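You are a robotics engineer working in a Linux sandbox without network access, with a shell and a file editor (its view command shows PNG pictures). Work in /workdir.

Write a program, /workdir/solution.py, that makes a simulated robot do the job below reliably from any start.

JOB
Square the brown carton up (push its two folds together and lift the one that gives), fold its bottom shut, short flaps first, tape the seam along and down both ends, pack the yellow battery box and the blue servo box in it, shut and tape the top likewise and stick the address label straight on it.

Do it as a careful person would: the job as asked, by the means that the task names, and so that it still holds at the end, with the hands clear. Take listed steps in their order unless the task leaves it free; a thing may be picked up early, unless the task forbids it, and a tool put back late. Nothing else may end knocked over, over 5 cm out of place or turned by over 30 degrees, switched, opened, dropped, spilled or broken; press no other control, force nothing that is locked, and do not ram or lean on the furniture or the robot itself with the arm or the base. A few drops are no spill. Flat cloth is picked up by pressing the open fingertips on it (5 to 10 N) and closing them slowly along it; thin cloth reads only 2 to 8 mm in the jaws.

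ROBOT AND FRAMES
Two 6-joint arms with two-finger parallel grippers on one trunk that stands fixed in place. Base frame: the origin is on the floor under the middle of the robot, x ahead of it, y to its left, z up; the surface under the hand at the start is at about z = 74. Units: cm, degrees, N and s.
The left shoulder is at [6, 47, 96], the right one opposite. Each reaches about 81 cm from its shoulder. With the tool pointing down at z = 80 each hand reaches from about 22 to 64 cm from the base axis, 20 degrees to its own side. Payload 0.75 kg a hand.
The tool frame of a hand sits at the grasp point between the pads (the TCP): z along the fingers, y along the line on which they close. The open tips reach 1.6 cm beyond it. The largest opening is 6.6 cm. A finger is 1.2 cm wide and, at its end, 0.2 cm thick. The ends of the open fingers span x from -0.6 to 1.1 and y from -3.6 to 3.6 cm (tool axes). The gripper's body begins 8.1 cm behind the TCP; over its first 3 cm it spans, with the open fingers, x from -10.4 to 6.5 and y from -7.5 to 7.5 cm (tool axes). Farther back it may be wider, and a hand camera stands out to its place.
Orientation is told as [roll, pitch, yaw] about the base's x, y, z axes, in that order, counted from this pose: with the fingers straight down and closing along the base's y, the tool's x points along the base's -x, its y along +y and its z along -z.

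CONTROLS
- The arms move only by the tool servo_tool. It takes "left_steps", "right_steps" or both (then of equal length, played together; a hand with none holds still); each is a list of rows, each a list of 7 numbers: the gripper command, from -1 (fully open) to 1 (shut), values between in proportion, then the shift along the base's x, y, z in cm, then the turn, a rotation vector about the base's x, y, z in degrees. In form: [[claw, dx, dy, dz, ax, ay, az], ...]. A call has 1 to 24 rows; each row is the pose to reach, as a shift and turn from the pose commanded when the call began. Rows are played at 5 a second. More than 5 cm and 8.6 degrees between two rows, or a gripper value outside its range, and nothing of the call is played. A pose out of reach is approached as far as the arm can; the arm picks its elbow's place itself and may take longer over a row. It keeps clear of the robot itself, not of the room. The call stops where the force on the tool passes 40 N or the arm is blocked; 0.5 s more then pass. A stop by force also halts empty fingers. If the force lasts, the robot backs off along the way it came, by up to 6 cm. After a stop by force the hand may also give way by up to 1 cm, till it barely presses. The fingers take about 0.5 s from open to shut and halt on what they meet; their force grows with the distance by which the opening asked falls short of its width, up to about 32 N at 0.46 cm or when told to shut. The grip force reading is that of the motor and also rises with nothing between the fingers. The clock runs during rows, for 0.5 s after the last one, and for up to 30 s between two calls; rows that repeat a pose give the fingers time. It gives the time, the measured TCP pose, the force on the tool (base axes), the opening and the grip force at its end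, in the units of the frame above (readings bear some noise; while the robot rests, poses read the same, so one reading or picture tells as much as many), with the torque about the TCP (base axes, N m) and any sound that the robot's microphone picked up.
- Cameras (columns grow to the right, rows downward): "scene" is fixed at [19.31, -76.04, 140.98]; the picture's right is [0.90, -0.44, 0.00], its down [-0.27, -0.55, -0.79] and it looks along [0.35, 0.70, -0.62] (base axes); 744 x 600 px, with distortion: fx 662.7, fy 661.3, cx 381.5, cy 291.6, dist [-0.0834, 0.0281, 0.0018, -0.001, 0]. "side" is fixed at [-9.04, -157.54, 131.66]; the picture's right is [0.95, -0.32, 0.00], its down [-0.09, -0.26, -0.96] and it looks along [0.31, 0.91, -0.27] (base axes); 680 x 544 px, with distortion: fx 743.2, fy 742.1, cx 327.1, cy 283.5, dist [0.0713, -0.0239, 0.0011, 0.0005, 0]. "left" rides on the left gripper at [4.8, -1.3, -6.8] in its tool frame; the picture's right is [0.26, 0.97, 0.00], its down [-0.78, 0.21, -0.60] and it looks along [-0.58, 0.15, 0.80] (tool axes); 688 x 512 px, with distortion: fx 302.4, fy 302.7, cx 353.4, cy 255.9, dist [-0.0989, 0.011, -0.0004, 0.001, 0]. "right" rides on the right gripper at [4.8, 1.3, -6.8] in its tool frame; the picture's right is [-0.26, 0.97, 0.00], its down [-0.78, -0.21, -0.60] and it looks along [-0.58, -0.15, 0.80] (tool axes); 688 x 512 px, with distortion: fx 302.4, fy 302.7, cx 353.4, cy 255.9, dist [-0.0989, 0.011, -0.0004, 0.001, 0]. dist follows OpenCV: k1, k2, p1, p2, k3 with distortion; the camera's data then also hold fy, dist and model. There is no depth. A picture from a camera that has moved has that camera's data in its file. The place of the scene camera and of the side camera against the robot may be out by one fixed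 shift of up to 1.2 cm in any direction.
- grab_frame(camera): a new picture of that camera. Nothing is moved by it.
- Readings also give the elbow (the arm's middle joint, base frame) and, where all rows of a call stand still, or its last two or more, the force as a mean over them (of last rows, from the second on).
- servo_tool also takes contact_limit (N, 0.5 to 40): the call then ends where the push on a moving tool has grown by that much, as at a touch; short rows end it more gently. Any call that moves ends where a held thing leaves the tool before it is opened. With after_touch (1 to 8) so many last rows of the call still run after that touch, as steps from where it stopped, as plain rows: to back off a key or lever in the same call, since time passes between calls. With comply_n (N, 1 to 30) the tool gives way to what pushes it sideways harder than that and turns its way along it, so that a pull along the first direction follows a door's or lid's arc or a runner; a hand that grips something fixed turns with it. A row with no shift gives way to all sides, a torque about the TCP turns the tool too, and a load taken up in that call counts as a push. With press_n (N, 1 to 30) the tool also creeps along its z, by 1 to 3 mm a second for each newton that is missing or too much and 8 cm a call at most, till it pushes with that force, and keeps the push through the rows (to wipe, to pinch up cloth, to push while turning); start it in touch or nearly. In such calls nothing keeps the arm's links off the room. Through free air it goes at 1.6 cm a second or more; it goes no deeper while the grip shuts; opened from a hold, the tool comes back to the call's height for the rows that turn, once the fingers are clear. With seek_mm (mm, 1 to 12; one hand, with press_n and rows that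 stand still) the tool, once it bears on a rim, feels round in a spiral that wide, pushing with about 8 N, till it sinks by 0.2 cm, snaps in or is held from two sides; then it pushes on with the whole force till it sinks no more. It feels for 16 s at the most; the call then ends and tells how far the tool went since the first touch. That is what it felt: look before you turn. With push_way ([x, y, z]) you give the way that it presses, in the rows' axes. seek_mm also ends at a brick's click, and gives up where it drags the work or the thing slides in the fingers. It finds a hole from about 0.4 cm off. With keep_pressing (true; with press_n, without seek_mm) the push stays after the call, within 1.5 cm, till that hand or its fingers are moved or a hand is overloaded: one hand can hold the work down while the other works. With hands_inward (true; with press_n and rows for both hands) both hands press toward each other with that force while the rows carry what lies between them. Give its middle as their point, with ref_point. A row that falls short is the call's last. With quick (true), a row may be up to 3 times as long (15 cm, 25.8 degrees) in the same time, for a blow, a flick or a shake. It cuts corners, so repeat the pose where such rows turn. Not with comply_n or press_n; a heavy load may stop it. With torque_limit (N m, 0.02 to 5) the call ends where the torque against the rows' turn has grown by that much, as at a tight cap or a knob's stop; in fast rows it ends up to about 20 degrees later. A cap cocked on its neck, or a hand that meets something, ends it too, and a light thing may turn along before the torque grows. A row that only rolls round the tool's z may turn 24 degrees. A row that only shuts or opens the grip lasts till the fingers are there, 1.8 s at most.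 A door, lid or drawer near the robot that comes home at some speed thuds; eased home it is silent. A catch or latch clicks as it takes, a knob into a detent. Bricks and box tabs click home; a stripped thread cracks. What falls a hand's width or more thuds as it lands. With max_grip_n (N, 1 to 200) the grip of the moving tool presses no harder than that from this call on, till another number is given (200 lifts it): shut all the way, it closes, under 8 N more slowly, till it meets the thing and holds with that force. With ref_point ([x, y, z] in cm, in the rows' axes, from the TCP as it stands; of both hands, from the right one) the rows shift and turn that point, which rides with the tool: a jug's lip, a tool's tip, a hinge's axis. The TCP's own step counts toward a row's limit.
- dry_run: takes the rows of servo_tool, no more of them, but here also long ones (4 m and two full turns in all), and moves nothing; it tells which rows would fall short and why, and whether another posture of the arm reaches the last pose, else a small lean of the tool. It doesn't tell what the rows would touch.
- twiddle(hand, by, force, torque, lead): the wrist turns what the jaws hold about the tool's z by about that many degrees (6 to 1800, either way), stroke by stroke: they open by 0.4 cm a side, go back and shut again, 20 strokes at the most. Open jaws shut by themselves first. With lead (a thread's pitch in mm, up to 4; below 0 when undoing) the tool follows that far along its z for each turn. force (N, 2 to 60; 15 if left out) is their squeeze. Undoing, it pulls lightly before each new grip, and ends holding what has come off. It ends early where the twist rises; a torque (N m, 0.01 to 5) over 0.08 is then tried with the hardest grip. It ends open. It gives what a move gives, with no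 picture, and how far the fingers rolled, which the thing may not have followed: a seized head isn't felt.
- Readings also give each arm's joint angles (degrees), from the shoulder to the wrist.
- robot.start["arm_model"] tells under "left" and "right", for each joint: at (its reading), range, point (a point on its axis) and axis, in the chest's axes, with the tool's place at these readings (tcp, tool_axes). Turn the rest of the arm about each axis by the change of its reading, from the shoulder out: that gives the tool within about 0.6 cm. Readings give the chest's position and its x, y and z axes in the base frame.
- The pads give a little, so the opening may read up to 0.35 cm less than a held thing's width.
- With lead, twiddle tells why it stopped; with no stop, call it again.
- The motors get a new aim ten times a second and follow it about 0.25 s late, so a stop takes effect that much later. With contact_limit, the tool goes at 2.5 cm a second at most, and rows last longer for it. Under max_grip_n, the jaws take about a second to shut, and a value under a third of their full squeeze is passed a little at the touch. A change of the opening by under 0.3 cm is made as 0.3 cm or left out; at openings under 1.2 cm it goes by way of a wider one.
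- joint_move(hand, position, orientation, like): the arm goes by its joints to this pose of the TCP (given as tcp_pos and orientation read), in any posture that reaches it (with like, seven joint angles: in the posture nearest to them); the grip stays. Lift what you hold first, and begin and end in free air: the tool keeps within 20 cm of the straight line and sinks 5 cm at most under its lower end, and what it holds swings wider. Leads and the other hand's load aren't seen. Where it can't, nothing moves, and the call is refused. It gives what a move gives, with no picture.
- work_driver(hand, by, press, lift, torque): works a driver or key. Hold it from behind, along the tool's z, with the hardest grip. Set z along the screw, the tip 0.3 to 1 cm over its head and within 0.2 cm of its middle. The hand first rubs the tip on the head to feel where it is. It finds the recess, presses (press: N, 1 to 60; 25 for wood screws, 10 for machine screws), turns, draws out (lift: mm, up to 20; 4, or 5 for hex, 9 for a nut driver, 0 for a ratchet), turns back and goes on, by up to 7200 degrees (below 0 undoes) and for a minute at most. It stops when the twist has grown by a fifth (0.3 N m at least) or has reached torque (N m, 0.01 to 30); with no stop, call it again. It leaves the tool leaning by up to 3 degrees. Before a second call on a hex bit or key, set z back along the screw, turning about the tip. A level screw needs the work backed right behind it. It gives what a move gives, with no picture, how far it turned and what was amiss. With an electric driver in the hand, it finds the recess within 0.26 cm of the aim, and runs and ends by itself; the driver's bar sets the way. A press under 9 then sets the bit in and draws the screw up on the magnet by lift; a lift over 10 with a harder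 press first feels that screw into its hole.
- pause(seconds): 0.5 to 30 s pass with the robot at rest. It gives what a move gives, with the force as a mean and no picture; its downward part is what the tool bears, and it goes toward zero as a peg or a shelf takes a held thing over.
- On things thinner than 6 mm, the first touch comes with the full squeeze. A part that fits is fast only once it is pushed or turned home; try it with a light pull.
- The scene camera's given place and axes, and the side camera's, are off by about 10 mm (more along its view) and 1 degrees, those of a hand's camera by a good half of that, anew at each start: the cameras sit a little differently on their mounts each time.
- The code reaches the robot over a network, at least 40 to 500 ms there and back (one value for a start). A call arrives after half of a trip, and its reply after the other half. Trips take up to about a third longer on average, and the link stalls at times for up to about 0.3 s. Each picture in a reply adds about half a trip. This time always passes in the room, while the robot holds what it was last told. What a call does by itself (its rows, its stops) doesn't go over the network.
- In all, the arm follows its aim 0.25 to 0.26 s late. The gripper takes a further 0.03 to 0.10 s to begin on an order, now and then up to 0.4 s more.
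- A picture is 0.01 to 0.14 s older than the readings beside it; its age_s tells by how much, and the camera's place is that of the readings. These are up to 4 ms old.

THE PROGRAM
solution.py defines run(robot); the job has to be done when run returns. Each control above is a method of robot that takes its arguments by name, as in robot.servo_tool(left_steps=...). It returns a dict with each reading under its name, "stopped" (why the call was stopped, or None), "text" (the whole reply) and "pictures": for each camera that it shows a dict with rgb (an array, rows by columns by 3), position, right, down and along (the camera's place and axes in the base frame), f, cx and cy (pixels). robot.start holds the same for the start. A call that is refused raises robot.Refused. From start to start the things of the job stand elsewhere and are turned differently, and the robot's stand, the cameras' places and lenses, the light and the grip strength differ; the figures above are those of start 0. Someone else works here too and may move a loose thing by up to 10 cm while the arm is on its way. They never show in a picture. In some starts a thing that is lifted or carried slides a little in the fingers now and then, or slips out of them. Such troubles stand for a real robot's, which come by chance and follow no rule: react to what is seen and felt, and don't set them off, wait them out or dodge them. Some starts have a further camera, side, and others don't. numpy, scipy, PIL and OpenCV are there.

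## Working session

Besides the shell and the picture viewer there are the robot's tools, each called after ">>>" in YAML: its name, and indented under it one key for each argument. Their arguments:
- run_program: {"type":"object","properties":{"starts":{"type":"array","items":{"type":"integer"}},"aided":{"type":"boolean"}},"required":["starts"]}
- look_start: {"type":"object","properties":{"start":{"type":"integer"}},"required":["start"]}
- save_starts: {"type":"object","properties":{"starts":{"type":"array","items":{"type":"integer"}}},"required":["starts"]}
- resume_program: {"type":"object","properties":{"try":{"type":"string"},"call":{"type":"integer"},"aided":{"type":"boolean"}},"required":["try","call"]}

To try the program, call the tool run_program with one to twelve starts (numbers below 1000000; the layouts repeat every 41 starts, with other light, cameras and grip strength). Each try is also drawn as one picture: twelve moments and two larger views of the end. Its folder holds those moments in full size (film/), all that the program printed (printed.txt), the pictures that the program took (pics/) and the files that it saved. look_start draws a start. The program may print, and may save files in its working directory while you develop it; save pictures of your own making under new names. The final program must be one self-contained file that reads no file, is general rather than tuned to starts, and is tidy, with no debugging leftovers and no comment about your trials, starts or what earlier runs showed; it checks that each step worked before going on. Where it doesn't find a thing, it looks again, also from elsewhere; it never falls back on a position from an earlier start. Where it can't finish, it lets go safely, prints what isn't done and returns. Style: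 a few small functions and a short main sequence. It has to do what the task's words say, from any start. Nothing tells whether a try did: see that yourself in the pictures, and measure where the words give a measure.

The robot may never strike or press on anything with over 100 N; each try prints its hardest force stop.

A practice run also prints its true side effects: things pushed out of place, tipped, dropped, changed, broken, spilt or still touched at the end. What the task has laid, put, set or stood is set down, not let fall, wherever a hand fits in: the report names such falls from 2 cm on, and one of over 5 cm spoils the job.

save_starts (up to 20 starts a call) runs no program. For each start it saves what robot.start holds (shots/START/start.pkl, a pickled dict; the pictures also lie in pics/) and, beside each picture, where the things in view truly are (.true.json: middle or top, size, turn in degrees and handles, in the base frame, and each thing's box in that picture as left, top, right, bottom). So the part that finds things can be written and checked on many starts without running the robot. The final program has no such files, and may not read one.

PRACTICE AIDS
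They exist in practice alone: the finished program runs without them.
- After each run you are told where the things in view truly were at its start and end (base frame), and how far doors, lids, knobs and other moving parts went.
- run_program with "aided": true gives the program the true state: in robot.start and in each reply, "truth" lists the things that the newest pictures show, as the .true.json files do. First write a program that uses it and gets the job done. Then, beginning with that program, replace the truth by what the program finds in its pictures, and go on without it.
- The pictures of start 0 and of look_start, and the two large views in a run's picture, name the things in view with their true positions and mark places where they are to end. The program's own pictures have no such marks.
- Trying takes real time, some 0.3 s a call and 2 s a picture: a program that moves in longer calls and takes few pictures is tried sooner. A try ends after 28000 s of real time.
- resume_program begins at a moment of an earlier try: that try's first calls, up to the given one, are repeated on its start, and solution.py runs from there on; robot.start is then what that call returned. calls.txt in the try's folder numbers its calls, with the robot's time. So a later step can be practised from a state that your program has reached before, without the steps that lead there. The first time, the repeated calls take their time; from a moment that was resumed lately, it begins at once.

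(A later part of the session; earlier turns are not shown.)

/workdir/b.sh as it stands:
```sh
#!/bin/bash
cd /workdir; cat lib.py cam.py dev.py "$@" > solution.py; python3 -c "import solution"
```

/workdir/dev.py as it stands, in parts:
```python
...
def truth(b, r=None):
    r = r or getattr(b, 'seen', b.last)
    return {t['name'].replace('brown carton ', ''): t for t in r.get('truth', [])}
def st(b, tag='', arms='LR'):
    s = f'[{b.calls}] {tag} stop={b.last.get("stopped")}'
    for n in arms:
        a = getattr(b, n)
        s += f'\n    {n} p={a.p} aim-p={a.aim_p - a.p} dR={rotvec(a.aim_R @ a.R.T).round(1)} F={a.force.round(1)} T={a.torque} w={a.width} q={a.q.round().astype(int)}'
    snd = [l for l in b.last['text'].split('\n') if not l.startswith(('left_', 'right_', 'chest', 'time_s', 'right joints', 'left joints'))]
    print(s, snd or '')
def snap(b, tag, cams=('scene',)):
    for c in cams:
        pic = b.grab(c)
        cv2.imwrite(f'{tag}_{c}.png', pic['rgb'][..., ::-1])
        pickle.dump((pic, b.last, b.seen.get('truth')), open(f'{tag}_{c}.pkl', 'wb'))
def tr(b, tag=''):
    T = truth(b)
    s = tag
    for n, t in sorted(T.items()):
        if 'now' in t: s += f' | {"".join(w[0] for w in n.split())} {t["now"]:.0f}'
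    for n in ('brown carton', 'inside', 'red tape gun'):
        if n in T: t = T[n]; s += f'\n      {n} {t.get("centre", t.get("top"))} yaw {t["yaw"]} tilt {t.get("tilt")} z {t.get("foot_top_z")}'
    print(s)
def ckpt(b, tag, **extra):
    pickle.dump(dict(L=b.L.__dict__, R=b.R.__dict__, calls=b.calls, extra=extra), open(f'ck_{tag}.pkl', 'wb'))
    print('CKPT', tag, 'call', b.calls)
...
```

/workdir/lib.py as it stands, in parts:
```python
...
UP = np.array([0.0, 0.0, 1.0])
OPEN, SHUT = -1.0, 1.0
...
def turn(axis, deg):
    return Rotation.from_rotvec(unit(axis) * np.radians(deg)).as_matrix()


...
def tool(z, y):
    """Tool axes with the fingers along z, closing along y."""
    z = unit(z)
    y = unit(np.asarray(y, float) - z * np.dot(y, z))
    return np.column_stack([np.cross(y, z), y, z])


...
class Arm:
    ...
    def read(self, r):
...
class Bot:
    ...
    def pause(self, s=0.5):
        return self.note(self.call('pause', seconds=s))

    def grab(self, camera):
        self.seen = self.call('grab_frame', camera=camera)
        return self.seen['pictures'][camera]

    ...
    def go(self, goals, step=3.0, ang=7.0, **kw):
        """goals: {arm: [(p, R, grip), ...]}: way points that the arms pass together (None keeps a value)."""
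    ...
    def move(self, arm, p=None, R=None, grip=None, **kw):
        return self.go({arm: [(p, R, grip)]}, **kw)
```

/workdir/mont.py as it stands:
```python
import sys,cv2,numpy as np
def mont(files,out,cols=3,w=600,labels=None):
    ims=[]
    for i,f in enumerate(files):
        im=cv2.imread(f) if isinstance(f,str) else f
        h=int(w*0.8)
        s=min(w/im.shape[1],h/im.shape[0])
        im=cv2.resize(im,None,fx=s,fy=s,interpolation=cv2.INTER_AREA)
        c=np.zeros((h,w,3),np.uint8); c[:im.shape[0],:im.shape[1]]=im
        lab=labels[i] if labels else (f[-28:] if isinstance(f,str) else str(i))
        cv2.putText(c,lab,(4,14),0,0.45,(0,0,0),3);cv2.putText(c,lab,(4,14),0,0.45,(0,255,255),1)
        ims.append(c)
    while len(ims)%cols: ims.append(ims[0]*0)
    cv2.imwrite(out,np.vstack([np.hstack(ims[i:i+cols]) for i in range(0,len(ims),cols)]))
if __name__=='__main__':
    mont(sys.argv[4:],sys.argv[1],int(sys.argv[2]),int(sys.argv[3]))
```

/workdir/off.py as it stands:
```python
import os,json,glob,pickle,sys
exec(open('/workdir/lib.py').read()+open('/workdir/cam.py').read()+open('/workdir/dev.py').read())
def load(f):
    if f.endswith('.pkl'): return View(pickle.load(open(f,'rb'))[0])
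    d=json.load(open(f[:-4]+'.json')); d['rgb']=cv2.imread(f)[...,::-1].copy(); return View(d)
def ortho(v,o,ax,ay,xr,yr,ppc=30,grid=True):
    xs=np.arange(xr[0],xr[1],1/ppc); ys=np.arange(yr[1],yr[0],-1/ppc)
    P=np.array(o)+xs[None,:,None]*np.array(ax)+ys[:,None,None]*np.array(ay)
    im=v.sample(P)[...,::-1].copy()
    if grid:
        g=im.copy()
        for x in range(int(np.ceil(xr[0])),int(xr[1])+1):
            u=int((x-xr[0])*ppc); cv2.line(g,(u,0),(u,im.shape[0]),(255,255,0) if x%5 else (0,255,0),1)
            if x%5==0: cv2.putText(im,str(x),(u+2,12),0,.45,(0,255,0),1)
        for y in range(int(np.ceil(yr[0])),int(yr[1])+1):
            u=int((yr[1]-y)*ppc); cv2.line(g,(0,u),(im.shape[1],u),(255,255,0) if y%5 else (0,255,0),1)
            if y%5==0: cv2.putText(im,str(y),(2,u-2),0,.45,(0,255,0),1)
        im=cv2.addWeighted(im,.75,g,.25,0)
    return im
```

View /workdir/v/a.png

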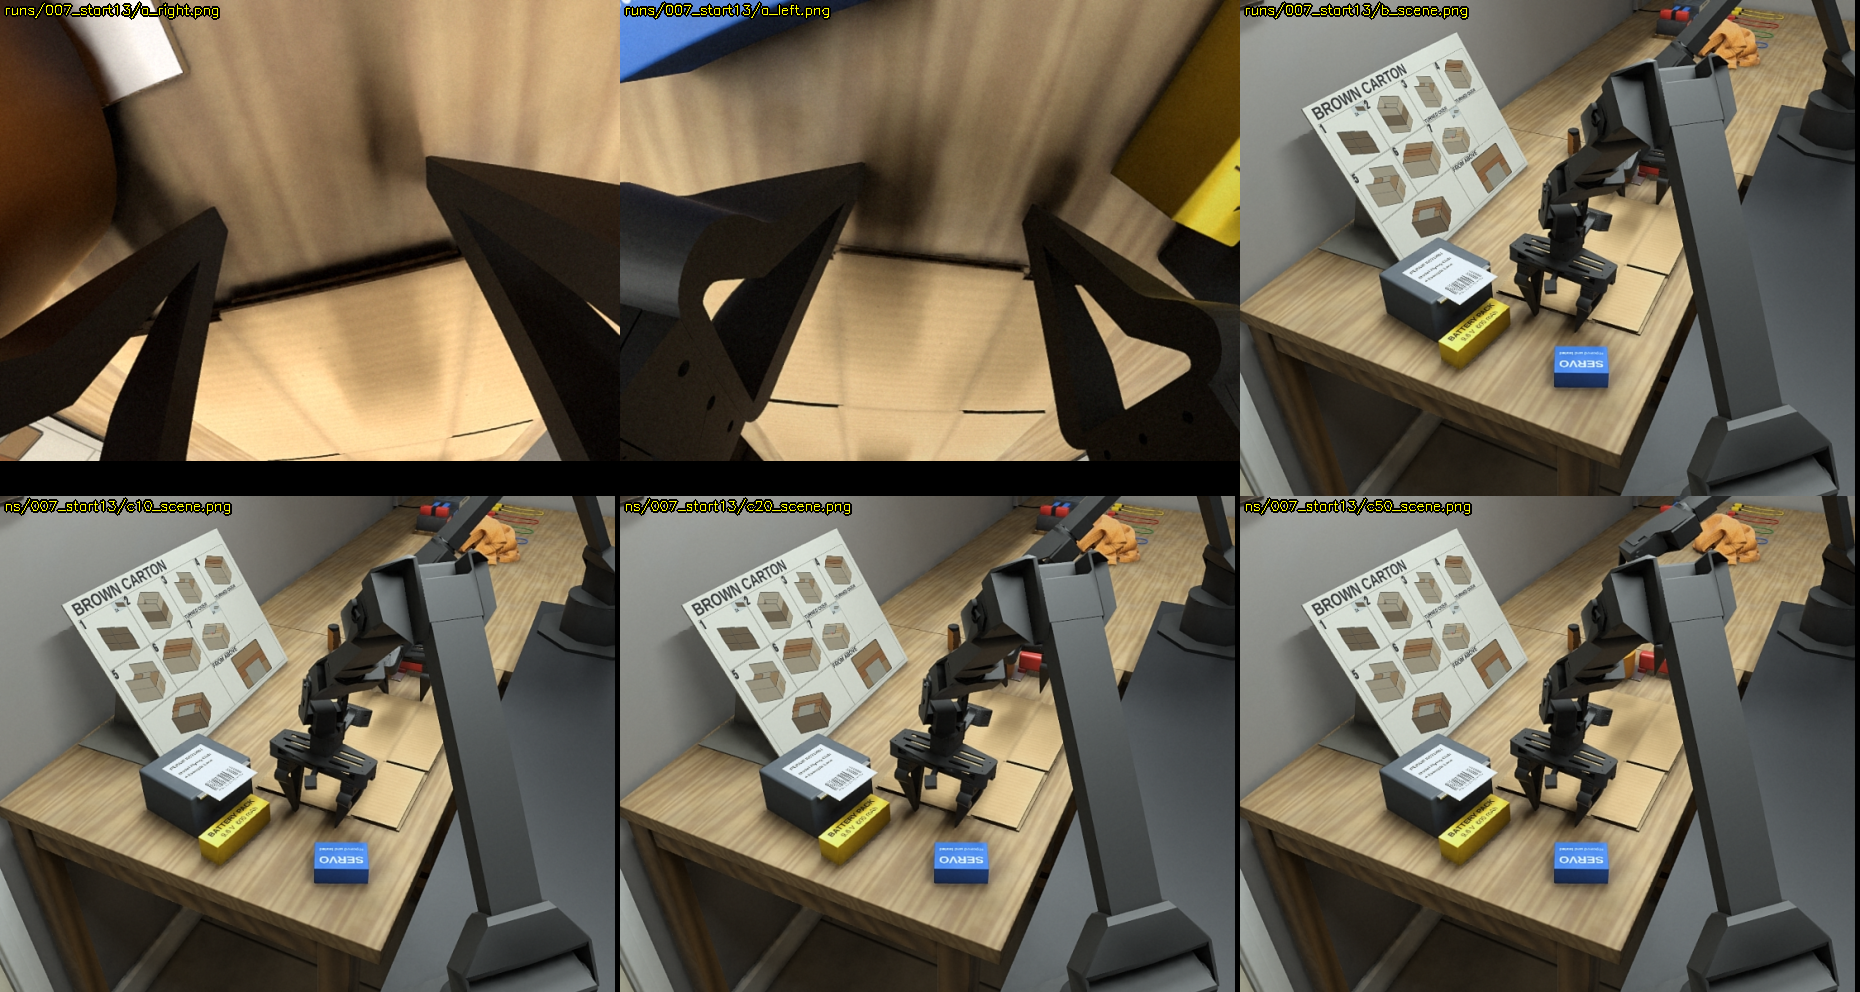

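```bash
cd /workdir; cat >> dev.py <<'E'
import builtins
def print(*a, **k):
    with open('log.txt', 'a') as f: builtins.print(*a, file=f, **k)
E
sed -i "s/^exec(.*/exec(open('\/workdir\/lib.py').read()+open('\/workdir\/cam.py').read()+open('\/workdir\/dev.py').read()); print=builtins.print/" off.py
cat > l.sh <<'E'
#!/bin/bash
# l.sh [cols w glob...] : print the last run's log, make a montage
cd /workdir; d=$(ls -d runs/* | sort -V | tail -1); echo $d; cat $d/log.txt | cut -c1-${CUT:-200}
if [ -n "$1" ]; then c=$1; w=$2; shift 2; cd $d; python3 /workdir/mont.py /workdir/v/a.png $c $w $(eval ls -tr $@); fi
E
chmod +x l.sh
python3 - <<'E'
s=open('dev.py').read()
s=s.replace("for n in ('brown carton', 'inside', 'red tape gun'):","for n in what:").replace("def tr(b, tag=''):","def tr(b, tag='', what=('brown carton',)):")
s=s.replace("""s += f'\\n      {n} {t.get""","""s += f' || {n} {t.get""")
open('dev.py','w').write(s)
E
cat > e.py <<'E'
def run(robot):
    b = Bot(robot); L, R = b.L, b.R
    T = truth(b); c = np.array(T['brown carton']['centre']); c[2] = 74
    u = turn(UP, T['brown carton']['yaw'])[:, 0]; h = np.cross(UP, u)
    def pose(tip, lean, s):  # lean>0: fingertips lead toward the carton, s=+1 right hand
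        z = -UP * np.cos(np.radians(lean)) - s * u * np.sin(np.radians(lean))
        Rm = tool(z, -s * h)
        return tip - 1.6 * z, Rm
    lf, rf = c - 10 * u, c + 24 * u
    b.go({L: [(*pose(lf - 2.5 * u + 12 * UP, 0, -1), OPEN), pose(lf - 2.5 * u + 2 * UP, 0, -1)], R: [(*pose(rf + 2.5 * u + 12 * UP, 0, 1), OPEN), pose(rf + 2.5 * u + 2 * UP, 0, 1)]})
    for a in (L, R):
        b.move(a, a.aim_p - 4.5 * UP, step=0.4, contact_limit=4); st(b, 'touch')
    b.go({a: [(a.p + 0.1 * UP, None)] for a in (L, R)}); st(b, 'relax')
    dz = {a: a.aim_p[2] - 75.6 for a in (L, R)}
    for d in (0.3, -0.3, -0.8):
        b.go({L: [pose(lf - d * u + dz[L] * UP, 0, -1)], R: [pose(rf + d * u + dz[R] * UP, 0, 1)]}, step=0.5); st(b, f'd{d}')
    snap(b, 'b', ['scene']); tr(b)
    ckpt(b, 'a', c=c, u=u)
    for th in (10, 20, 35, 50):
        t = np.radians(th)
        tip = c + (10 + 14 * np.cos(t) - 0.8) * u + (14 * np.sin(t) - 0.5) * UP
        b.go({R: [pose(tip, 0, 1)]}, step=0.7); st(b, f'th{th}'); snap(b, f'c{th}', ['right']); tr(b)
    snap(b, 'e')
E
./b.sh e.py
```

```text
(no output)
```

>>> run_program:
  starts: [13]
  aided: true

```text
start 13: the program ran to its end; ended at 27 s after 17 calls; force stops 0; side effects: parcel right is still touched; parcel back is still touched; parcel left is still touched; picture: runs/008_start13/film.png
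truly, at the start (base frame, cm): brown carton middle [37.1, 2.3, 74.2], turned -90.0 degrees; yellow battery box middle [39.3, 23.6, 75.7], turned -106.0 degrees; brown carton inside top [33.2, 2.3, 81.3], turned -90.0 degrees; blue servo box middle [30.3, 22.1, 75.4], turned 24.0 degrees; address label middle [51.9, 19.0, 81.5], turned -102.0 degrees; brown carton back bottom flap middle [29.0, -11.7, 75.1], turned to 0.0 degrees (shut 90.0, open 0.0); brown carton back wall middle [37.1, -11.7, 75.1], turned to 178.0 degrees (shut 90.0, open 0.0); brown carton right bottom flap middle [29.4, -14.7, 74.4], turned to -0.0 degrees (shut 90.0, open 0.0); brown carton front bottom flap middle [29.0, 2.3, 74.2], turned to 0.0 degrees (shut 90.0, open 0.0); brown carton left bottom flap middle [29.4, 5.3, 74.8], turned to 0.0 degrees (shut 90.0, open 0.0); brown carton right wall middle [37.2, -14.8, 74.4], turned to 2.0 degrees (shut 90.0, open 0.0); brown carton left wall middle [37.1, 5.3, 74.8], turned to 2.0 degrees (shut 90.0, open 0.0); brown carton back top flap middle [45.3, -11.7, 75.1], turned to 0.0 degrees (shut 90.0, open 0.0); brown carton right top flap middle [44.9, -14.7, 74.4], turned to -0.0 degrees (shut 90.0, open 0.0); brown carton front top flap middle [45.3, 2.3, 74.2], turned to 0.0 degrees (shut 90.0, open 0.0); brown carton left top flap middle [44.9, 5.3, 74.8], turned to 0.0 degrees (shut 90.0, open 0.0)
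truly, at the end (base frame, cm): brown carton middle [38.3, 3.8, 76.4], turned -91.0 degrees; yellow battery box middle [39.3, 23.6, 75.7], turned -106.0 degrees; brown carton inside top [34.3, 5.4, 83.4], turned -91.0 degrees; blue servo box middle [30.3, 22.1, 75.4], turned 24.0 degrees; address label middle [51.9, 19.0, 81.5], turned -102.0 degrees; brown carton left wall middle [38.3, 6.8, 76.4], turned to 2.1 degrees (shut 90.0, open 0.0); brown carton right wall middle [38.1, -12.8, 80.5], turned to 2.0 degrees (shut 90.0, open 0.0); brown carton left top flap middle [46.0, 6.8, 76.4], turned to 0.0 degrees (shut 90.0, open 0.0); brown carton left bottom flap middle [30.6, 6.9, 76.4], turned to 0.0 degrees (shut 90.0, open 0.0); brown carton back wall middle [38.1, -9.7, 80.5], turned to 178.0 degrees (shut 90.0, open 0.0); brown carton right bottom flap middle [30.4, -12.7, 80.5], turned to -0.0 degrees (shut 90.0, open 0.0); brown carton right top flap middle [45.8, -12.8, 80.5], turned to -0.0 degrees (shut 90.0, open 0.0); brown carton front top flap middle [46.4, 3.7, 76.4], turned to 0.0 degrees (shut 90.0, open 0.0); brown carton front bottom flap middle [30.1, 3.9, 76.4], turned to 0.0 degrees (shut 90.0, open 0.0); brown carton back bottom flap middle [30.0, -9.6, 80.5], turned to 0.0 degrees (shut 90.0, open 0.0); brown carton back top flap middle [46.3, -9.7, 80.5], turned to 0.0 degrees (shut 90.0, open 0.0)
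truly, parts that move: brown carton back bottom flap turns from 90 (shut) to 0 (open) degrees: 0 at the start, 0 to 0 on the way, 0 at the end; brown carton back wall turns from 90 (shut) to 0 (open) degrees: 178 at the start, 178 to 178 on the way, 178 at the end; brown carton right bottom flap turns from 90 (shut) to 0 (open) degrees: -0 at the start, -0 to -0 on the way, -0 at the end; brown carton front bottom flap turns from 90 (shut) to 0 (open) degrees: 0 at the start, 0 to 0 on the way, 0 at the end; brown carton left bottom flap turns from 90 (shut) to 0 (open) degrees: 0 at the start, 0 to 0 on the way, 0 at the end; brown carton right wall turns from 90 (shut) to 0 (open) degrees: 2 at the start, 2 to 2 on the way, 2 at the end; brown carton left wall turns from 90 (shut) to 0 (open) degrees: 2 at the start, 2 to 2.1 on the way, 2.1 at the end; brown carton back top flap turns from 90 (shut) to 0 (open) degrees: 0 at the start, 0 to 0 on the way, 0 at the end
```

```bash
cd /workdir; ./l.sh 3 500 '*.png | grep -v film'
```

```text
runs/008_start13
[2] touch stop=stopped in row 8 (left hand): the force on the tool changed by as much as was asked; the commanded pose now lies on the row's line, as far along as the tool got
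    L p=[36.96 14.92 75.91] aim-p=[0. 0. 0.] dR=[0. 0. 0.] F=[-1.5  0.9  0. ] T=[-0.16 -0.05 -0.01] w=6.6 q=[ 46  37  97   1  46 -45]
    R p=[ 37.   -24.35  78.37] aim-p=[ 0.1   0.15 -0.77] dR=[-0.5 -1.4  0.1] F=[-0.7 -0.7 -0.5] T=[ 0.11 -0.11 -0.05] w=6.6 q=[ 36  26 112   2  43 -56] ["stopped in row 8 (left hand): the force on the
[3] touch stop=stopped in row 11 (right hand): the force on the tool changed by as much as was asked; the commanded pose now lies on the row's line, as far along as the tool got
    L p=[36.97 14.92 75.92] aim-p=[-0.01  0.   -0.01] dR=[-0.1 -0.   0. ] F=[-1.4  1.6  0. ] T=[-0.14 -0.11  0.02] w=6.6 q=[ 46  37  96   1  47 -45]
    R p=[ 37.19 -24.24  75.81] aim-p=[0. 0. 0.] dR=[0. 0. 0.] F=[-1.4 -1.3  1. ] T=[ 0.17 -0.32 -0.05] w=6.6 q=[ 36  30 112   2  39 -56] ["stopped in row 11 (right hand): the force on the tool changed
[4] relax stop=None
    L p=[36.95 14.94 75.92] aim-p=[ 0.02 -0.02  0.1 ] dR=[-0.2 -0.1  0. ] F=[-0.4  0.9 -1.2] T=[-0.14 -0.14  0.02] w=6.6 q=[ 46  37  96   1  47 -45]
    R p=[ 37.18 -24.24  75.82] aim-p=[0.01 0.   0.09] dR=[-0.1  0.   0. ] F=[5.3 3.7 1.1] T=[-0.19 -0.07  0.04] w=6.6 q=[ 36  30 112   2  39 -56] 
[5] d0.3 stop=None
    L p=[37.1  12.79 76.43] aim-p=[ 0.   -0.19 -0.41] dR=[0.2 0.4 0.2] F=[-5.6  6.7  2.5] T=[-0.13 -0.12  0.02] w=6.6 q=[ 48  38  92   0  49 -42]
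    R p=[ 36.89 -22.2   76.2 ] aim-p=[ 0.21  0.2  -0.29] dR=[-0.2 -0.2 -0. ] F=[-4.9 -4.2  2.3] T=[ 0.07 -0.06 -0.03] w=6.6 q=[ 39  30 110   0  40 -52] 
[6] d-0.3 stop=None
    L p=[37.3  12.39 76.39] aim-p=[-0.2  -0.39 -0.37] dR=[-0.1  0.4 -0.3] F=[-6.3  9.7  3.5] T=[-0.14 -0.19  0.12] w=6.58 q=[ 48  39  91   0  50 -41]
    R p=[ 36.88 -21.93  76.2 ] aim-p=[ 0.22  0.53 -0.29] dR=[ 0.1 -0.2 -0.3] F=[-6.8 -8.9  4.5] T=[ 0.15 -0.03  0.11] w=6.6 q=[ 39  30 109   0  41 -51] 
[7] d-0.8 stop=None
    L p=[37.41 12.18 76.42] aim-p=[-0.31 -0.68 -0.4 ] dR=[-0.4  0.3 -0.4] F=[-6.1 13.   5. ] T=[-0.09 -0.18  0.01] w=6.6 q=[ 48  40  90  -1  51 -41]
    R p=[ 36.92 -21.81  76.19] aim-p=[ 0.18  0.91 -0.28] dR=[ 0.5 -0.3 -0.5] F=[ -8.  -13.2   7.4] T=[ 0.12 -0.29  0.17] w=6.6 q=[ 39  31 108   0  42 -51] 
 | bbf 0 | bw 178 | fbf 0 | ftf 0 | lbf 0 | ltf 0 | lw 2 | rbf -0 | rtf -0 | rw 2 || brown carton [37.3, 2.4, 74.2] yaw -90.0 tilt 0 z [74.0, 74.4]
CKPT a call 8
[9] th10 stop=None
    L p=[37.35 12.1  76.42] aim-p=[-0.25 -0.6  -0.4 ] dR=[-0.5  0.2  0.2] F=[-5.1 10.3  3.8] T=[ 0.06 -0.11 -0.16] w=6.6 q=[ 48  40  90  -1  51 -42]
    R p=[ 36.56 -21.79  76.36] aim-p=[0.54 1.1  1.17] dR=[ 1.5 -1.4  0.4] F=[-0.9 -4.8 -4.2] T=[ 0.07 -0.19 -0.06] w=6.6 q=[ 40  31 108   0  44 -50] 
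 | bbf 0 | bw 178 | fbf 0 | ftf 0 | lbf 0 | ltf 0 | lw 2 | rbf -0 | rtf -0 | rw 2 || brown carton [37.2, 2.3, 74.2] yaw -91.0 tilt 0 z [74.0, 74.4]
[11] th20 stop=None
    L p=[37.36 12.09 76.41] aim-p=[-0.26 -0.59 -0.39] dR=[-0.5  0.2  0.1] F=[-5.2 11.6  7.7] T=[-0.02 -0.23 -0.01] w=6.6 q=[ 48  40  90  -1  51 -41]
    R p=[ 36.62 -21.7   78.14] aim-p=[0.48 1.64 1.75] dR=[ 2.4 -2.1  0.6] F=[-0.4 -9.6 -5.6] T=[ 0.14 -0.22  0.  ] w=6.6 q=[ 40  29 106  -1  48 -49] 
 | bbf 0 | bw 178 | fbf 0 | ftf 0 | lbf 0 | ltf 0 | lw 2 | rbf -0 | rtf -0 | rw 2 || brown carton [37.2, 2.3, 74.7] yaw -91.0 tilt 3 z [74.0, 75.5]
[13] th35 stop=None
    L p=[37.71 12.58 76.39] aim-p=[-0.61 -1.08 -0.37] dR=[-1.1  0.3 -0.1] F=[-4.  15.6  7.8] T=[ 0.   -0.44  0.  ] w=6.58 q=[ 48  40  89  -1  52 -41]
    R p=[ 37.14 -20.83  81.18] aim-p=[-0.04  2.46  1.95] dR=[ 3.5 -2.3  0.3] F=[ -1.8 -18.4  -3.6] T=[ 0.03 -0.03  0.15] w=6.6 q=[ 41  27 102  -1  55 -48] 
 | bbf 0 | btf 0 | bw 178 | fbf 0 | ftf 0 | lbf 0 | ltf 0 | lw 2 | rbf -0 | rtf -0 | rw 2 || brown carton [37.6, 2.8, 75.6] yaw -91.0 tilt 8 z [74.0, 77.3]
[15] th50 stop=None
    L p=[38.31 13.37 76.36] aim-p=[-1.21 -1.87 -0.34] dR=[-2.   0.5 -0.3] F=[-2.1 22.9 10.2] T=[ 0.1  -0.74 -0.07] w=6.58 q=[ 47  40  89  -2  52 -42]
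    R p=[ 37.79 -19.41  83.85] aim-p=[-0.69  3.51  1.97] dR=[ 4.8 -2.1  0.2] F=[ -3.  -30.5   1.8] T=[-0.03  0.32  0.49] w=6.58 q=[ 42  26  97  -2  62 -46] 
 | bbf 0 | btf 0 | bw 178 | fbf 0 | ftf 0 | lbf 0 | ltf 0 | lw 2 | rbf -0 | rtf -0 | rw 2 || brown carton [38.3, 3.7, 76.4] yaw -91.0 tilt 13 z [74.0, 78.8]
```

View /workdir/v/a.png

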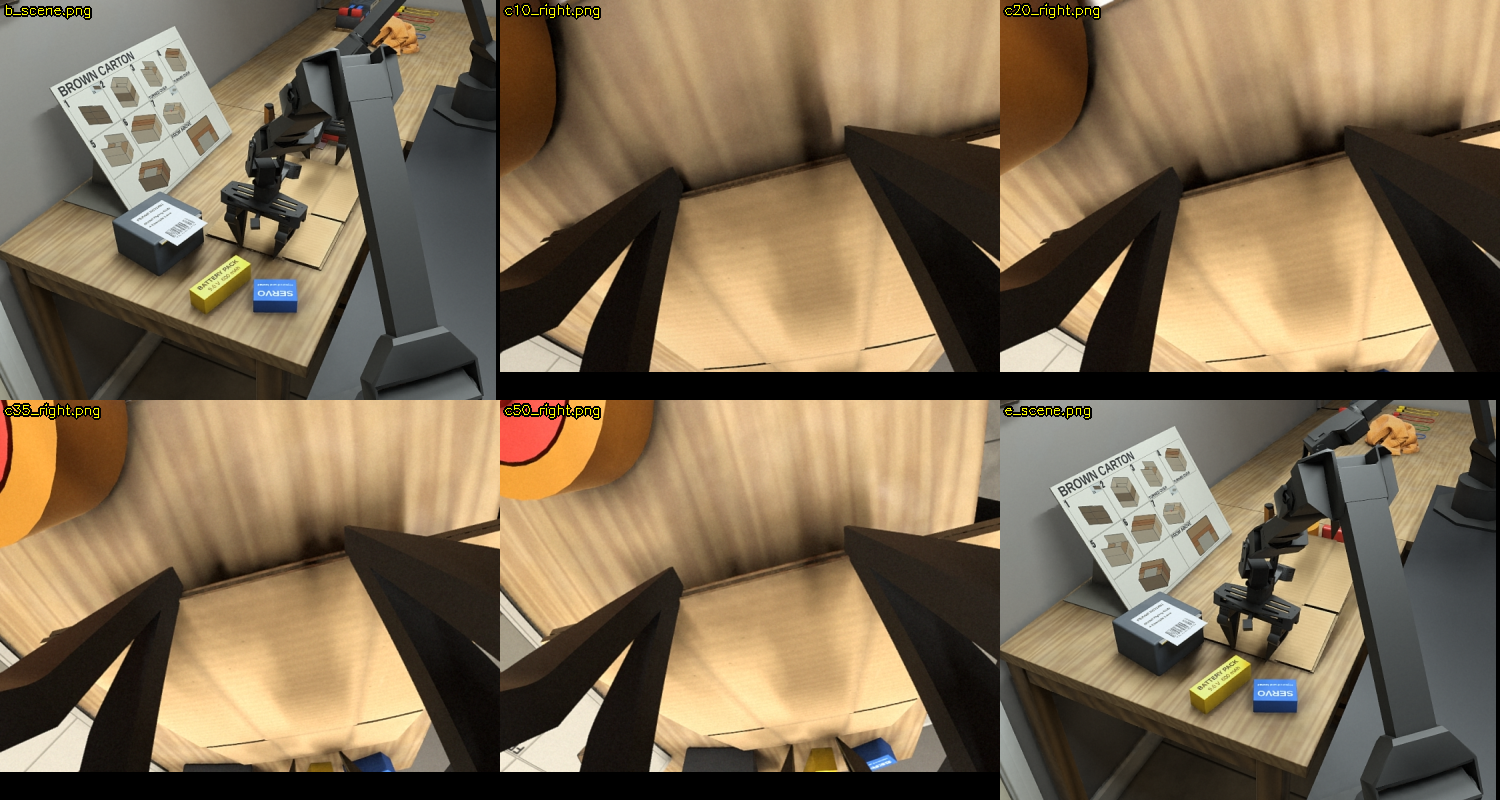

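```bash
cd /workdir; grep -ho '"brown carton left wall"[^}]*' shots/*/pics/000_scene.true.json | grep -o '"now": [0-9.]*' | sort | uniq -c
python3 - <<'E'
s=open('dev.py').read()
s=s.replace("""    r = r or getattr(b, 'seen', b.last)
""","""    r = r or b.last
""").replace("""{t["now"]:.0f}""","""{t["now"]:.1f}""").replace("""stop={b.last.get("stopped")}""","""{str(b.last.get("stopped") or "")[:70]}""").replace("'right joints', 'left joints'","'right joints', 'left joints', 'stopped in'")
s=s.replace("def tr(b, tag='', what=('brown carton',)):\n    T = truth(b)","def tr(b, tag='', what=('brown carton',), r=None):\n    T = truth(b, r)")
s+='''
def sf(b, tag=''):
    T = truth(b); c = T.get('brown carton', {})
    print(f'[{b.calls}] {tag} {str(b.last.get("stopped") or "")[:50]} L{b.L.p} F{b.L.force.round()} R{b.R.p} F{b.R.force.round()} ang {[T[n]["now"] for n in ("left wall", "right wall") if n in T]} {c.get("centre")} {c.get("yaw")} tilt {c.get("tilt")}')
'''
open('dev.py','w').write(s)
E
cat > e.py <<'E'
def run(robot):
    b = Bot(robot); L, R = b.L, b.R
    def pose(tip, lean, s):  # lean>0: fingertips lead toward the carton, s=+1 right hand
        z = -UP * np.cos(np.radians(lean)) - s * u * np.sin(np.radians(lean))
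        Rm = tool(z, -s * h)
        return tip - 1.6 * z, Rm
    for ll, lr, off, g in ((0, 0, 0, OPEN), (15, 15, 0, OPEN), (15, -15, 0, OPEN), (-15, 15, 0, OPEN), (-15, 15, -7.5, SHUT), (0, 0, -7.5, SHUT)):
        T = truth(b); c = np.array(T['brown carton']['centre']); c[2] = 74
        u = turn(UP, T['brown carton']['yaw'])[:, 0]; h = np.cross(UP, u)
        lf, rf = c - 10 * u + off * h, c + 24 * u + off * h
        print('=====', ll, lr, off)
        b.go({L: [(*pose(lf - 2.5 * u + 6 * UP, ll, -1), g), pose(lf - 2.5 * u + 1.5 * UP, ll, -1)], R: [(*pose(rf + 2.5 * u + 6 * UP, lr, 1), g), pose(rf + 2.5 * u + 1.5 * UP, lr, 1)]})
        for a in (L, R):
            b.move(a, a.aim_p - 4.5 * UP, step=0.4, contact_limit=4)
        b.go({a: [(a.p - 0.1 * UP, None)] for a in (L, R)}); sf(b, 'down')
        b.grab('right'); 
        pl, pr = L.aim_p.copy(), R.aim_p.copy()
        for d in (2.5, 3.5, 4.5):
            b.go({L: [(pl + d * u, None)], R: [(pr - d * u, None)]}, step=0.4); sf(b, f'd{d}')
        b.pause(2); sf(b, 'hold')
        for z in (2, 3.5):
            b.go({R: [(pr - 4.7 * u + z * UP, None)]}, step=0.4); sf(b, f'z{z}')
        snap(b, f'a{ll}_{lr}_{off}', ['right'])
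        if truth(b)['right wall']['now'] > 5: break
        b.go({R: [(pr - 4.5 * u, None)]}, step=0.5)
        b.go({L: [(pl, None), (pl + 6 * UP, None)], R: [(pr, None), (pr + 6 * UP, None)]}, step=1)
        b.grab('scene')
E
./b.sh e.py
```

```text
     44 "now": 2.0
```

>>> run_program:
  starts: [13]
  aided: true

```text
start 13: the program ran to its end; ended at 168 s after 90 calls; force stops 1, the hardest at 40 N; side effects: none; picture: runs/009_start13/film.png
truly, at the start (base frame, cm): brown carton middle [37.1, 2.3, 74.2], turned -90.0 degrees; yellow battery box middle [39.3, 23.6, 75.7], turned -106.0 degrees; brown carton inside top [33.2, 2.3, 81.3], turned -90.0 degrees; blue servo box middle [30.3, 22.1, 75.4], turned 24.0 degrees; address label middle [51.9, 19.0, 81.5], turned -102.0 degrees; brown carton back bottom flap middle [29.0, -11.7, 75.1], turned to 0.0 degrees (shut 90.0, open 0.0); brown carton back wall middle [37.1, -11.7, 75.1], turned to 178.0 degrees (shut 90.0, open 0.0); brown carton right bottom flap middle [29.4, -14.7, 74.4], turned to -0.0 degrees (shut 90.0, open 0.0); brown carton front bottom flap middle [29.0, 2.3, 74.2], turned to 0.0 degrees (shut 90.0, open 0.0); brown carton left bottom flap middle [29.4, 5.3, 74.8], turned to 0.0 degrees (shut 90.0, open 0.0); brown carton right wall middle [37.2, -14.8, 74.4], turned to 2.0 degrees (shut 90.0, open 0.0); brown carton left wall middle [37.1, 5.3, 74.8], turned to 2.0 degrees (shut 90.0, open 0.0); brown carton back top flap middle [45.3, -11.7, 75.1], turned to 0.0 degrees (shut 90.0, open 0.0); brown carton right top flap middle [44.9, -14.7, 74.4], turned to -0.0 degrees (shut 90.0, open 0.0); brown carton front top flap middle [45.3, 2.3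, 74.2], turned to 0.0 degrees (shut 90.0, open 0.0); brown carton left top flap middle [44.9, 5.3, 74.8], turned to 0.0 degrees (shut 90.0, open 0.0)
truly, at the end (base frame, cm): brown carton middle [32.5, 0.1, 74.2], turned -77.0 degrees; yellow battery box middle [39.3, 23.6, 75.7], turned -106.0 degrees; brown carton inside top [28.6, -0.8, 81.4], turned -77.0 degrees; blue servo box middle [30.3, 22.1, 75.4], turned 24.0 degrees; address label middle [51.9, 19.0, 81.5], turned -102.0 degrees; brown carton left bottom flap middle [24.3, 1.2, 74.8], turned to 0.5 degrees (shut 90.0, open 0.0); brown carton front bottom flap middle [24.6, -1.8, 74.2], turned to -0.0 degrees (shut 90.0, open 0.0); brown carton left wall middle [31.8, 3.0, 74.8], turned to 2.0 degrees (shut 90.0, open 0.0); brown carton right bottom flap middle [28.8, -18.3, 74.4], turned to -0.0 degrees (shut 90.0, open 0.0); brown carton right wall middle [36.3, -16.5, 74.4], turned to 2.0 degrees (shut 90.0, open 0.0); red tape gun middle [44.5, -32.4, 76.9], turned -6.0 degrees; brown carton back bottom flap middle [27.7, -15.4, 75.0], turned to 0.4 degrees (shut 90.0, open 0.0); brown carton back wall middle [35.7, -13.6, 75.1], turned to 178.0 degrees (shut 90.0, open 0.0); brown carton left top flap middle [39.4, 4.7, 74.8], turned to 0.0 degrees (shut 90.0, open 0.0); brown carton right top flap middle [43.9, -14.8, 74.4], turned to 0.0 degrees (shut 90.0, open 0.0); brown carton front top flap middle [40.4, 1.9, 74.2], turned to 0.0 degrees (shut 90.0, open 0.0)
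truly, parts that move: brown carton back bottom flap turns from 90 (shut) to 0 (open) degrees: 0 at the start, 0 to 0.5 on the way, 0.4 at the end; brown carton back wall turns from 90 (shut) to 0 (open) degrees: 178 at the start, 178 to 178 on the way, 178 at the end; brown carton right bottom flap turns from 90 (shut) to 0 (open) degrees: -0 at the start, -0 to -0 on the way, -0 at the end; brown carton front bottom flap turns from 90 (shut) to 0 (open) degrees: 0 at the start, -0.1 to 0 on the way, -0 at the end; brown carton left bottom flap turns from 90 (shut) to 0 (open) degrees: 0 at the start, 0 to 0.5 on the way, 0.5 at the end; brown carton right wall turns from 90 (shut) to 0 (open) degrees: 2 at the start, 2 to 2 on the way, 2 at the end; brown carton left wall turns from 90 (shut) to 0 (open) degrees: 2 at the start, 2 to 2 on the way, 2 at the end; brown carton back top flap turns from 90 (shut) to 0 (open) degrees: 0 at the start, 0 to 0 on the way, 0 at the end
```

```bash
cd /workdir; ./l.sh 3 500 'a*.png'
```

```text
runs/009_start13
===== 0 0 0
[4] down  L[37.05 15.06 75.93] F[-0.  1. -1.] R[ 37.22 -24.25  75.81] F[1. 2. 2.] ang [2.0, 2.0] [37.1, 2.3, 74.2] -90.0 tilt 0
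[6] d2.5  L[37.15 12.67 76.13] F[-6.  7.  2.] R[ 37.12 -22.03  76.04] F[-5. -5.  2.] ang [2.0, 2.0] [37.1, 2.3, 74.2] -90.0 tilt 0
[7] d3.5  L[37.45 12.48 76.12] F[-8. 16.  7.] R[ 37.1  -21.89  75.98] F[-10. -16.   9.] ang [2.0, 2.0] [37.3, 2.4, 74.2] -90.0 tilt 0
[8] d4.5  L[37.79 12.49 76.08] F[-9. 26. 11.] R[ 37.24 -21.8   75.96] F[-13. -26.  14.] ang [2.0, 2.0] [37.6, 2.4, 74.2] -91.0 tilt 0
[9] hold  L[37.88 12.47 76.07] F[-9. 27. 11.] R[ 37.31 -21.77  75.94] F[-11. -26.  15.] ang [2.0, 2.0] [37.7, 2.5, 74.2] -91.0 tilt 0
[10] z2  L[37.92 12.44 76.08] F[-6. 22.  9.] R[ 37.1  -21.75  76.17] F[ -2. -15.  -4.] ang [2.0, 2.0] [37.7, 2.4, 74.2] -91.0 tilt 0
[11] z3.5  L[37.95 12.41 76.08] F[-5. 21. 10.] R[ 36.94 -21.75  77.27] F[ -0. -16.  -6.] ang [2.0, 2.0] [37.7, 2.4, 74.5] -92.0 tilt 2
===== 15 15 0
[19] down  L[38.27 15.05 76.3 ] F[-0.  1.  1.] R[ 37.22 -24.22  76.8 ] F[0. 1. 0.] ang [2.0, 2.0] [37.8, 2.4, 74.2] -91.0 tilt 0
[21] d2.5  L[38.32 12.74 76.65] F[-6.  6.  3.] R[ 37.46 -21.92  77.26] F[-6. -4.  3.] ang [2.0, 2.0] [37.8, 2.3, 74.2] -91.0 tilt 0
[22] d3.5  L[38.45 11.75 76.67] F[-6.  6.  5.] R[ 37.49 -20.99  77.27] F[-5. -4.  3.] ang [2.0, 2.0] [37.9, 1.4, 74.2] -91.0 tilt 0
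[23] d4.5  L[38.46 10.85 76.66] F[-5.  8.  2.] R[ 37.5  -19.92  77.27] F[-6. -4.  2.] ang [2.0, 2.0] [38.0, 0.6, 74.2] -90.0 tilt 0
[24] hold  L[38.46 10.76 76.67] F[-5.  6.  3.] R[ 37.59 -19.86  77.29] F[-5. -4.  2.] ang [2.0, 2.0] [38.0, 0.5, 74.2] -90.0 tilt 0
[25] z2  L[38.42 10.68 76.66] F[-4.  5.  4.] R[ 37.03 -20.05  77.81] F[-2. -2. -5.] ang [2.0, 2.0] [37.9, 0.4, 74.2] -91.0 tilt 0
[26] z3.5  L[38.43 10.66 76.66] F[-4.  5.  3.] R[ 37.   -19.97  79.24] F[-1. -2. -6.] ang [2.0, 2.0] [37.9, 0.4, 74.2] -91.0 tilt 0
===== 15 -15 0
[34] down  L[38.88 11.72 76.33] F[-3.  4.  1.] R[ 37.59 -27.07  77.78] F[ 2.  3. -0.] ang [2.0, 2.0] [38.3, -1.2, 74.2] -92.0 tilt 0
[36] d2.5  L[38.82  9.39 76.66] F[-6.  6.  2.] R[ 37.7  -24.74  78.05] F[-5. -5.  2.] ang [2.0, 2.0] [38.3, -1.2, 74.2] -92.0 tilt 0
[37] d3.5  L[38.94  8.46 76.72] F[-8.  8.  4.] R[ 37.71 -23.81  77.96] F[-6. -6.  2.] ang [2.0, 2.0] [38.3, -1.8, 74.2] -91.0 tilt 0
[38] d4.5  L[39.09  7.53 76.76] F[-8. 10.  5.] R[ 37.9  -22.83  77.97] F[-6. -6.  2.] ang [2.0, 2.0] [38.5, -2.6, 74.2] -90.0 tilt 0
[39] hold  L[39.12  7.47 76.75] F[-6.  9.  5.] R[ 37.91 -22.74  78.  ] F[-5. -5.  2.] ang [2.0, 2.0] [38.6, -2.7, 74.2] -90.0 tilt 0
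[40] z2  L[39.13  7.43 76.75] F[-6.  7.  4.] R[ 37.37 -22.9   78.5 ] F[ 0. -1. -5.] ang [2.0, 2.0] [38.6, -2.7, 74.2] -90.0 tilt 0
[41] z3.5  L[39.15  7.4  76.75] F[-4.  6.  5.] R[ 37.38 -22.89  80.04] F[-2. -1. -5.] ang [2.0, 2.0] [38.6, -2.8, 74.2] -90.0 tilt 0
===== -15 15 0
[49] down  L[38.6   9.93 77.02] F[-4.  5. -2.] R[ 39.57 -28.4   80.1 ] F[0. 1. 0.] ang [2.0, 2.0] [38.5, -2.0, 74.2] -89.0 tilt 0
[51] d2.5  L[39.04  7.15 78.61] F[-8. 11.  2.] R[ 39.2  -26.19  80.2 ] F[-6. -3.  2.] ang [2.0, 2.0] [38.5, -2.0, 74.2] -89.0 tilt 0
[52] d3.5  L[39.03  6.06 78.63] F[-8. 12.  1.] R[ 39.32 -25.1   80.22] F[-6. -4.  2.] ang [2.0, 2.0] [38.5, -2.0, 74.2] -89.0 tilt 0
[53] d4.5  L[39.07  4.99 78.61] F[-9. 13.  1.] R[ 39.28 -24.11  80.19] F[-7. -3.  1.] ang [2.0, 2.0] [38.5, -2.0, 74.2] -89.0 tilt 0
[54] hold  L[39.05  4.98 78.61] F[-8. 12.  1.] R[ 39.35 -24.06  80.22] F[-5. -3.  2.] ang [2.0, 2.0] [38.5, -2.0, 74.2] -89.0 tilt 0
[55] z2  L[39.05  4.95 78.62] F[-7. 10.  1.] R[ 38.91 -24.16  80.91] F[-2. -1. -5.] ang [2.0, 2.0] [38.5, -2.0, 74.2] -89.0 tilt 0
[56] z3.5  L[39.05  4.93 78.62] F[-6.  8.  1.] R[ 38.94 -24.07  82.27] F[-1. -0. -6.] ang [2.0, 2.0] [38.5, -2.0, 74.2] -89.0 tilt 0
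===== -15 15 -7.5
[64] down  L[31.49  8.95 77.11] F[-2.  2. -5.] R[ 31.54 -28.97  75.91] F[2. 2. 1.] ang [2.0, 2.0] [38.5, -2.0, 74.2] -89.0 tilt 0
[66] d2.5  L[32.05  5.98 79.08] F[-5. 10.  1.] R[ 31.1  -26.85  75.92] F[-5. -3.  3.] ang [2.0, 2.0] [38.5, -2.0, 74.2] -89.0 tilt 0
[67] d3.5  L[32.1   5.02 79.13] F[-6. 10.  0.] R[ 31.22 -26.12  75.9 ] F[-7. -9.  9.] ang [2.0, 2.0] [38.7, -1.7, 74.2] -90.0 tilt 0
[68] d4.5  L[32.18  3.94 79.  ] F[-6. 11.  1.] R[ 31.38 -25.5   75.92] F[ -6. -18.  15.] ang [2.0, 2.0] [39.0, -1.2, 74.2] -91.0 tilt 0
[69] hold  L[32.19  3.84 79.01] F[-5. 10.  1.] R[ 31.37 -25.05  75.93] F[ -4. -10.   9.] ang [2.0, 2.0] [39.2, -0.8, 74.2] -91.0 tilt 0
[70] z2  L[32.19  3.8  79.02] F[-4.  8.  2.] R[ 30.78 -24.9   76.8 ] F[ 1. -2. -6.] ang [2.0, 2.0] [39.2, -0.8, 74.2] -92.0 tilt 0
[71] z3.5  L[32.2   3.81 79.02] F[-4.  6.  1.] R[ 30.75 -24.84  78.32] F[-2. -1. -6.] ang [2.0, 2.0] [39.2, -0.8, 74.2] -92.0 tilt 0
===== 0 0 -7.5
[79] down  L[22.07  7.   77.02] F[-0.  2. -0.] R[ 32.78 -29.11  75.68] F[ 0. -1.  4.] ang [2.0, 2.0] [32.0, -1.5, 74.2] -73.0 tilt 0
[81] d2.5  L[22.82  4.81 77.21] F[-4.  8.  2.] R[ 32.   -26.87  75.77] F[-5. -5.  2.] ang [2.0, 2.0] [32.0, -1.5, 74.2] -73.0 tilt 0
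[82] d3.5  L[23.18  3.78 77.26] F[-2.  9.  1.] R[ 31.8  -25.86  75.81] F[-4. -6.  2.] ang [2.0, 2.0] [32.2, -0.8, 74.2] -75.0 tilt 0
[83] d4.5  L[23.49  2.91 77.22] F[-4.  9.  1.] R[ 31.41 -24.98  75.78] F[-5. -5.  2.] ang [2.0, 2.0] [32.5, 0.0, 74.2] -77.0 tilt 0
[84] hold  L[23.52  2.81 77.23] F[-3.  8.  2.] R[ 31.47 -24.91  75.79] F[-4. -4.  2.] ang [2.0, 2.0] [32.5, 0.0, 74.2] -77.0 tilt 0
[85] z2  L[23.52  2.77 77.24] F[-2.  6.  1.] R[ 30.97 -25.05  76.77] F[ 0. -2. -6.] ang [2.0, 2.0] [32.5, 0.0, 74.2] -77.0 tilt 0
[86] z3.5  L[23.49  2.76 77.24] F[-2.  4.  1.] R[ 31.02 -25.04  78.14] F[-1. -1. -6.] ang [2.0, 2.0] [32.5, 0.0, 74.2] -77.0 tilt 0
```

View /workdir/runs/009_start13/film.png

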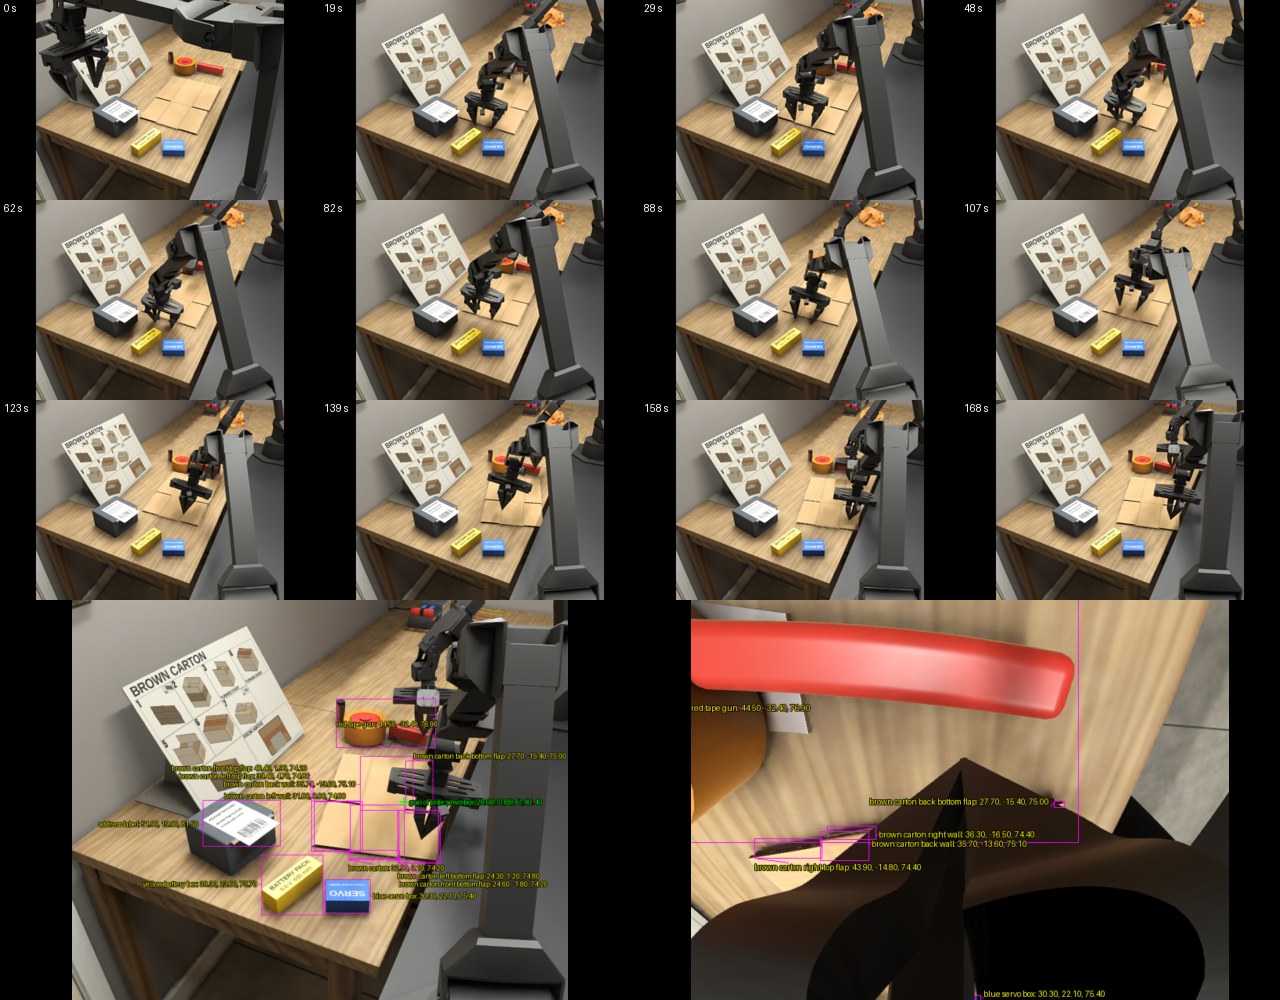

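```bash
cd /workdir; python3 -c "
import cv2,numpy as np
def g(f,r,s,gam=0.5):
    a=cv2.imread(f)[r[0]:r[1],r[2]:r[3]]
    a=(255*(a/255.)**gam).astype(np.uint8)
    return cv2.resize(a,None,fx=s,fy=s,interpolation=cv2.INTER_CUBIC)
a=g('runs/007_start13/a_right.png',(250,380,150,530),4)
b=g('runs/007_start13/a_left.png',(240,340,150,530),4)
c=g('runs/009_start13/a0_0_0_right.png',(150,280,150,530),4)
cv2.imwrite('v/a.png',np.vstack([a,b,c]))"
```

```text
(no output)
```

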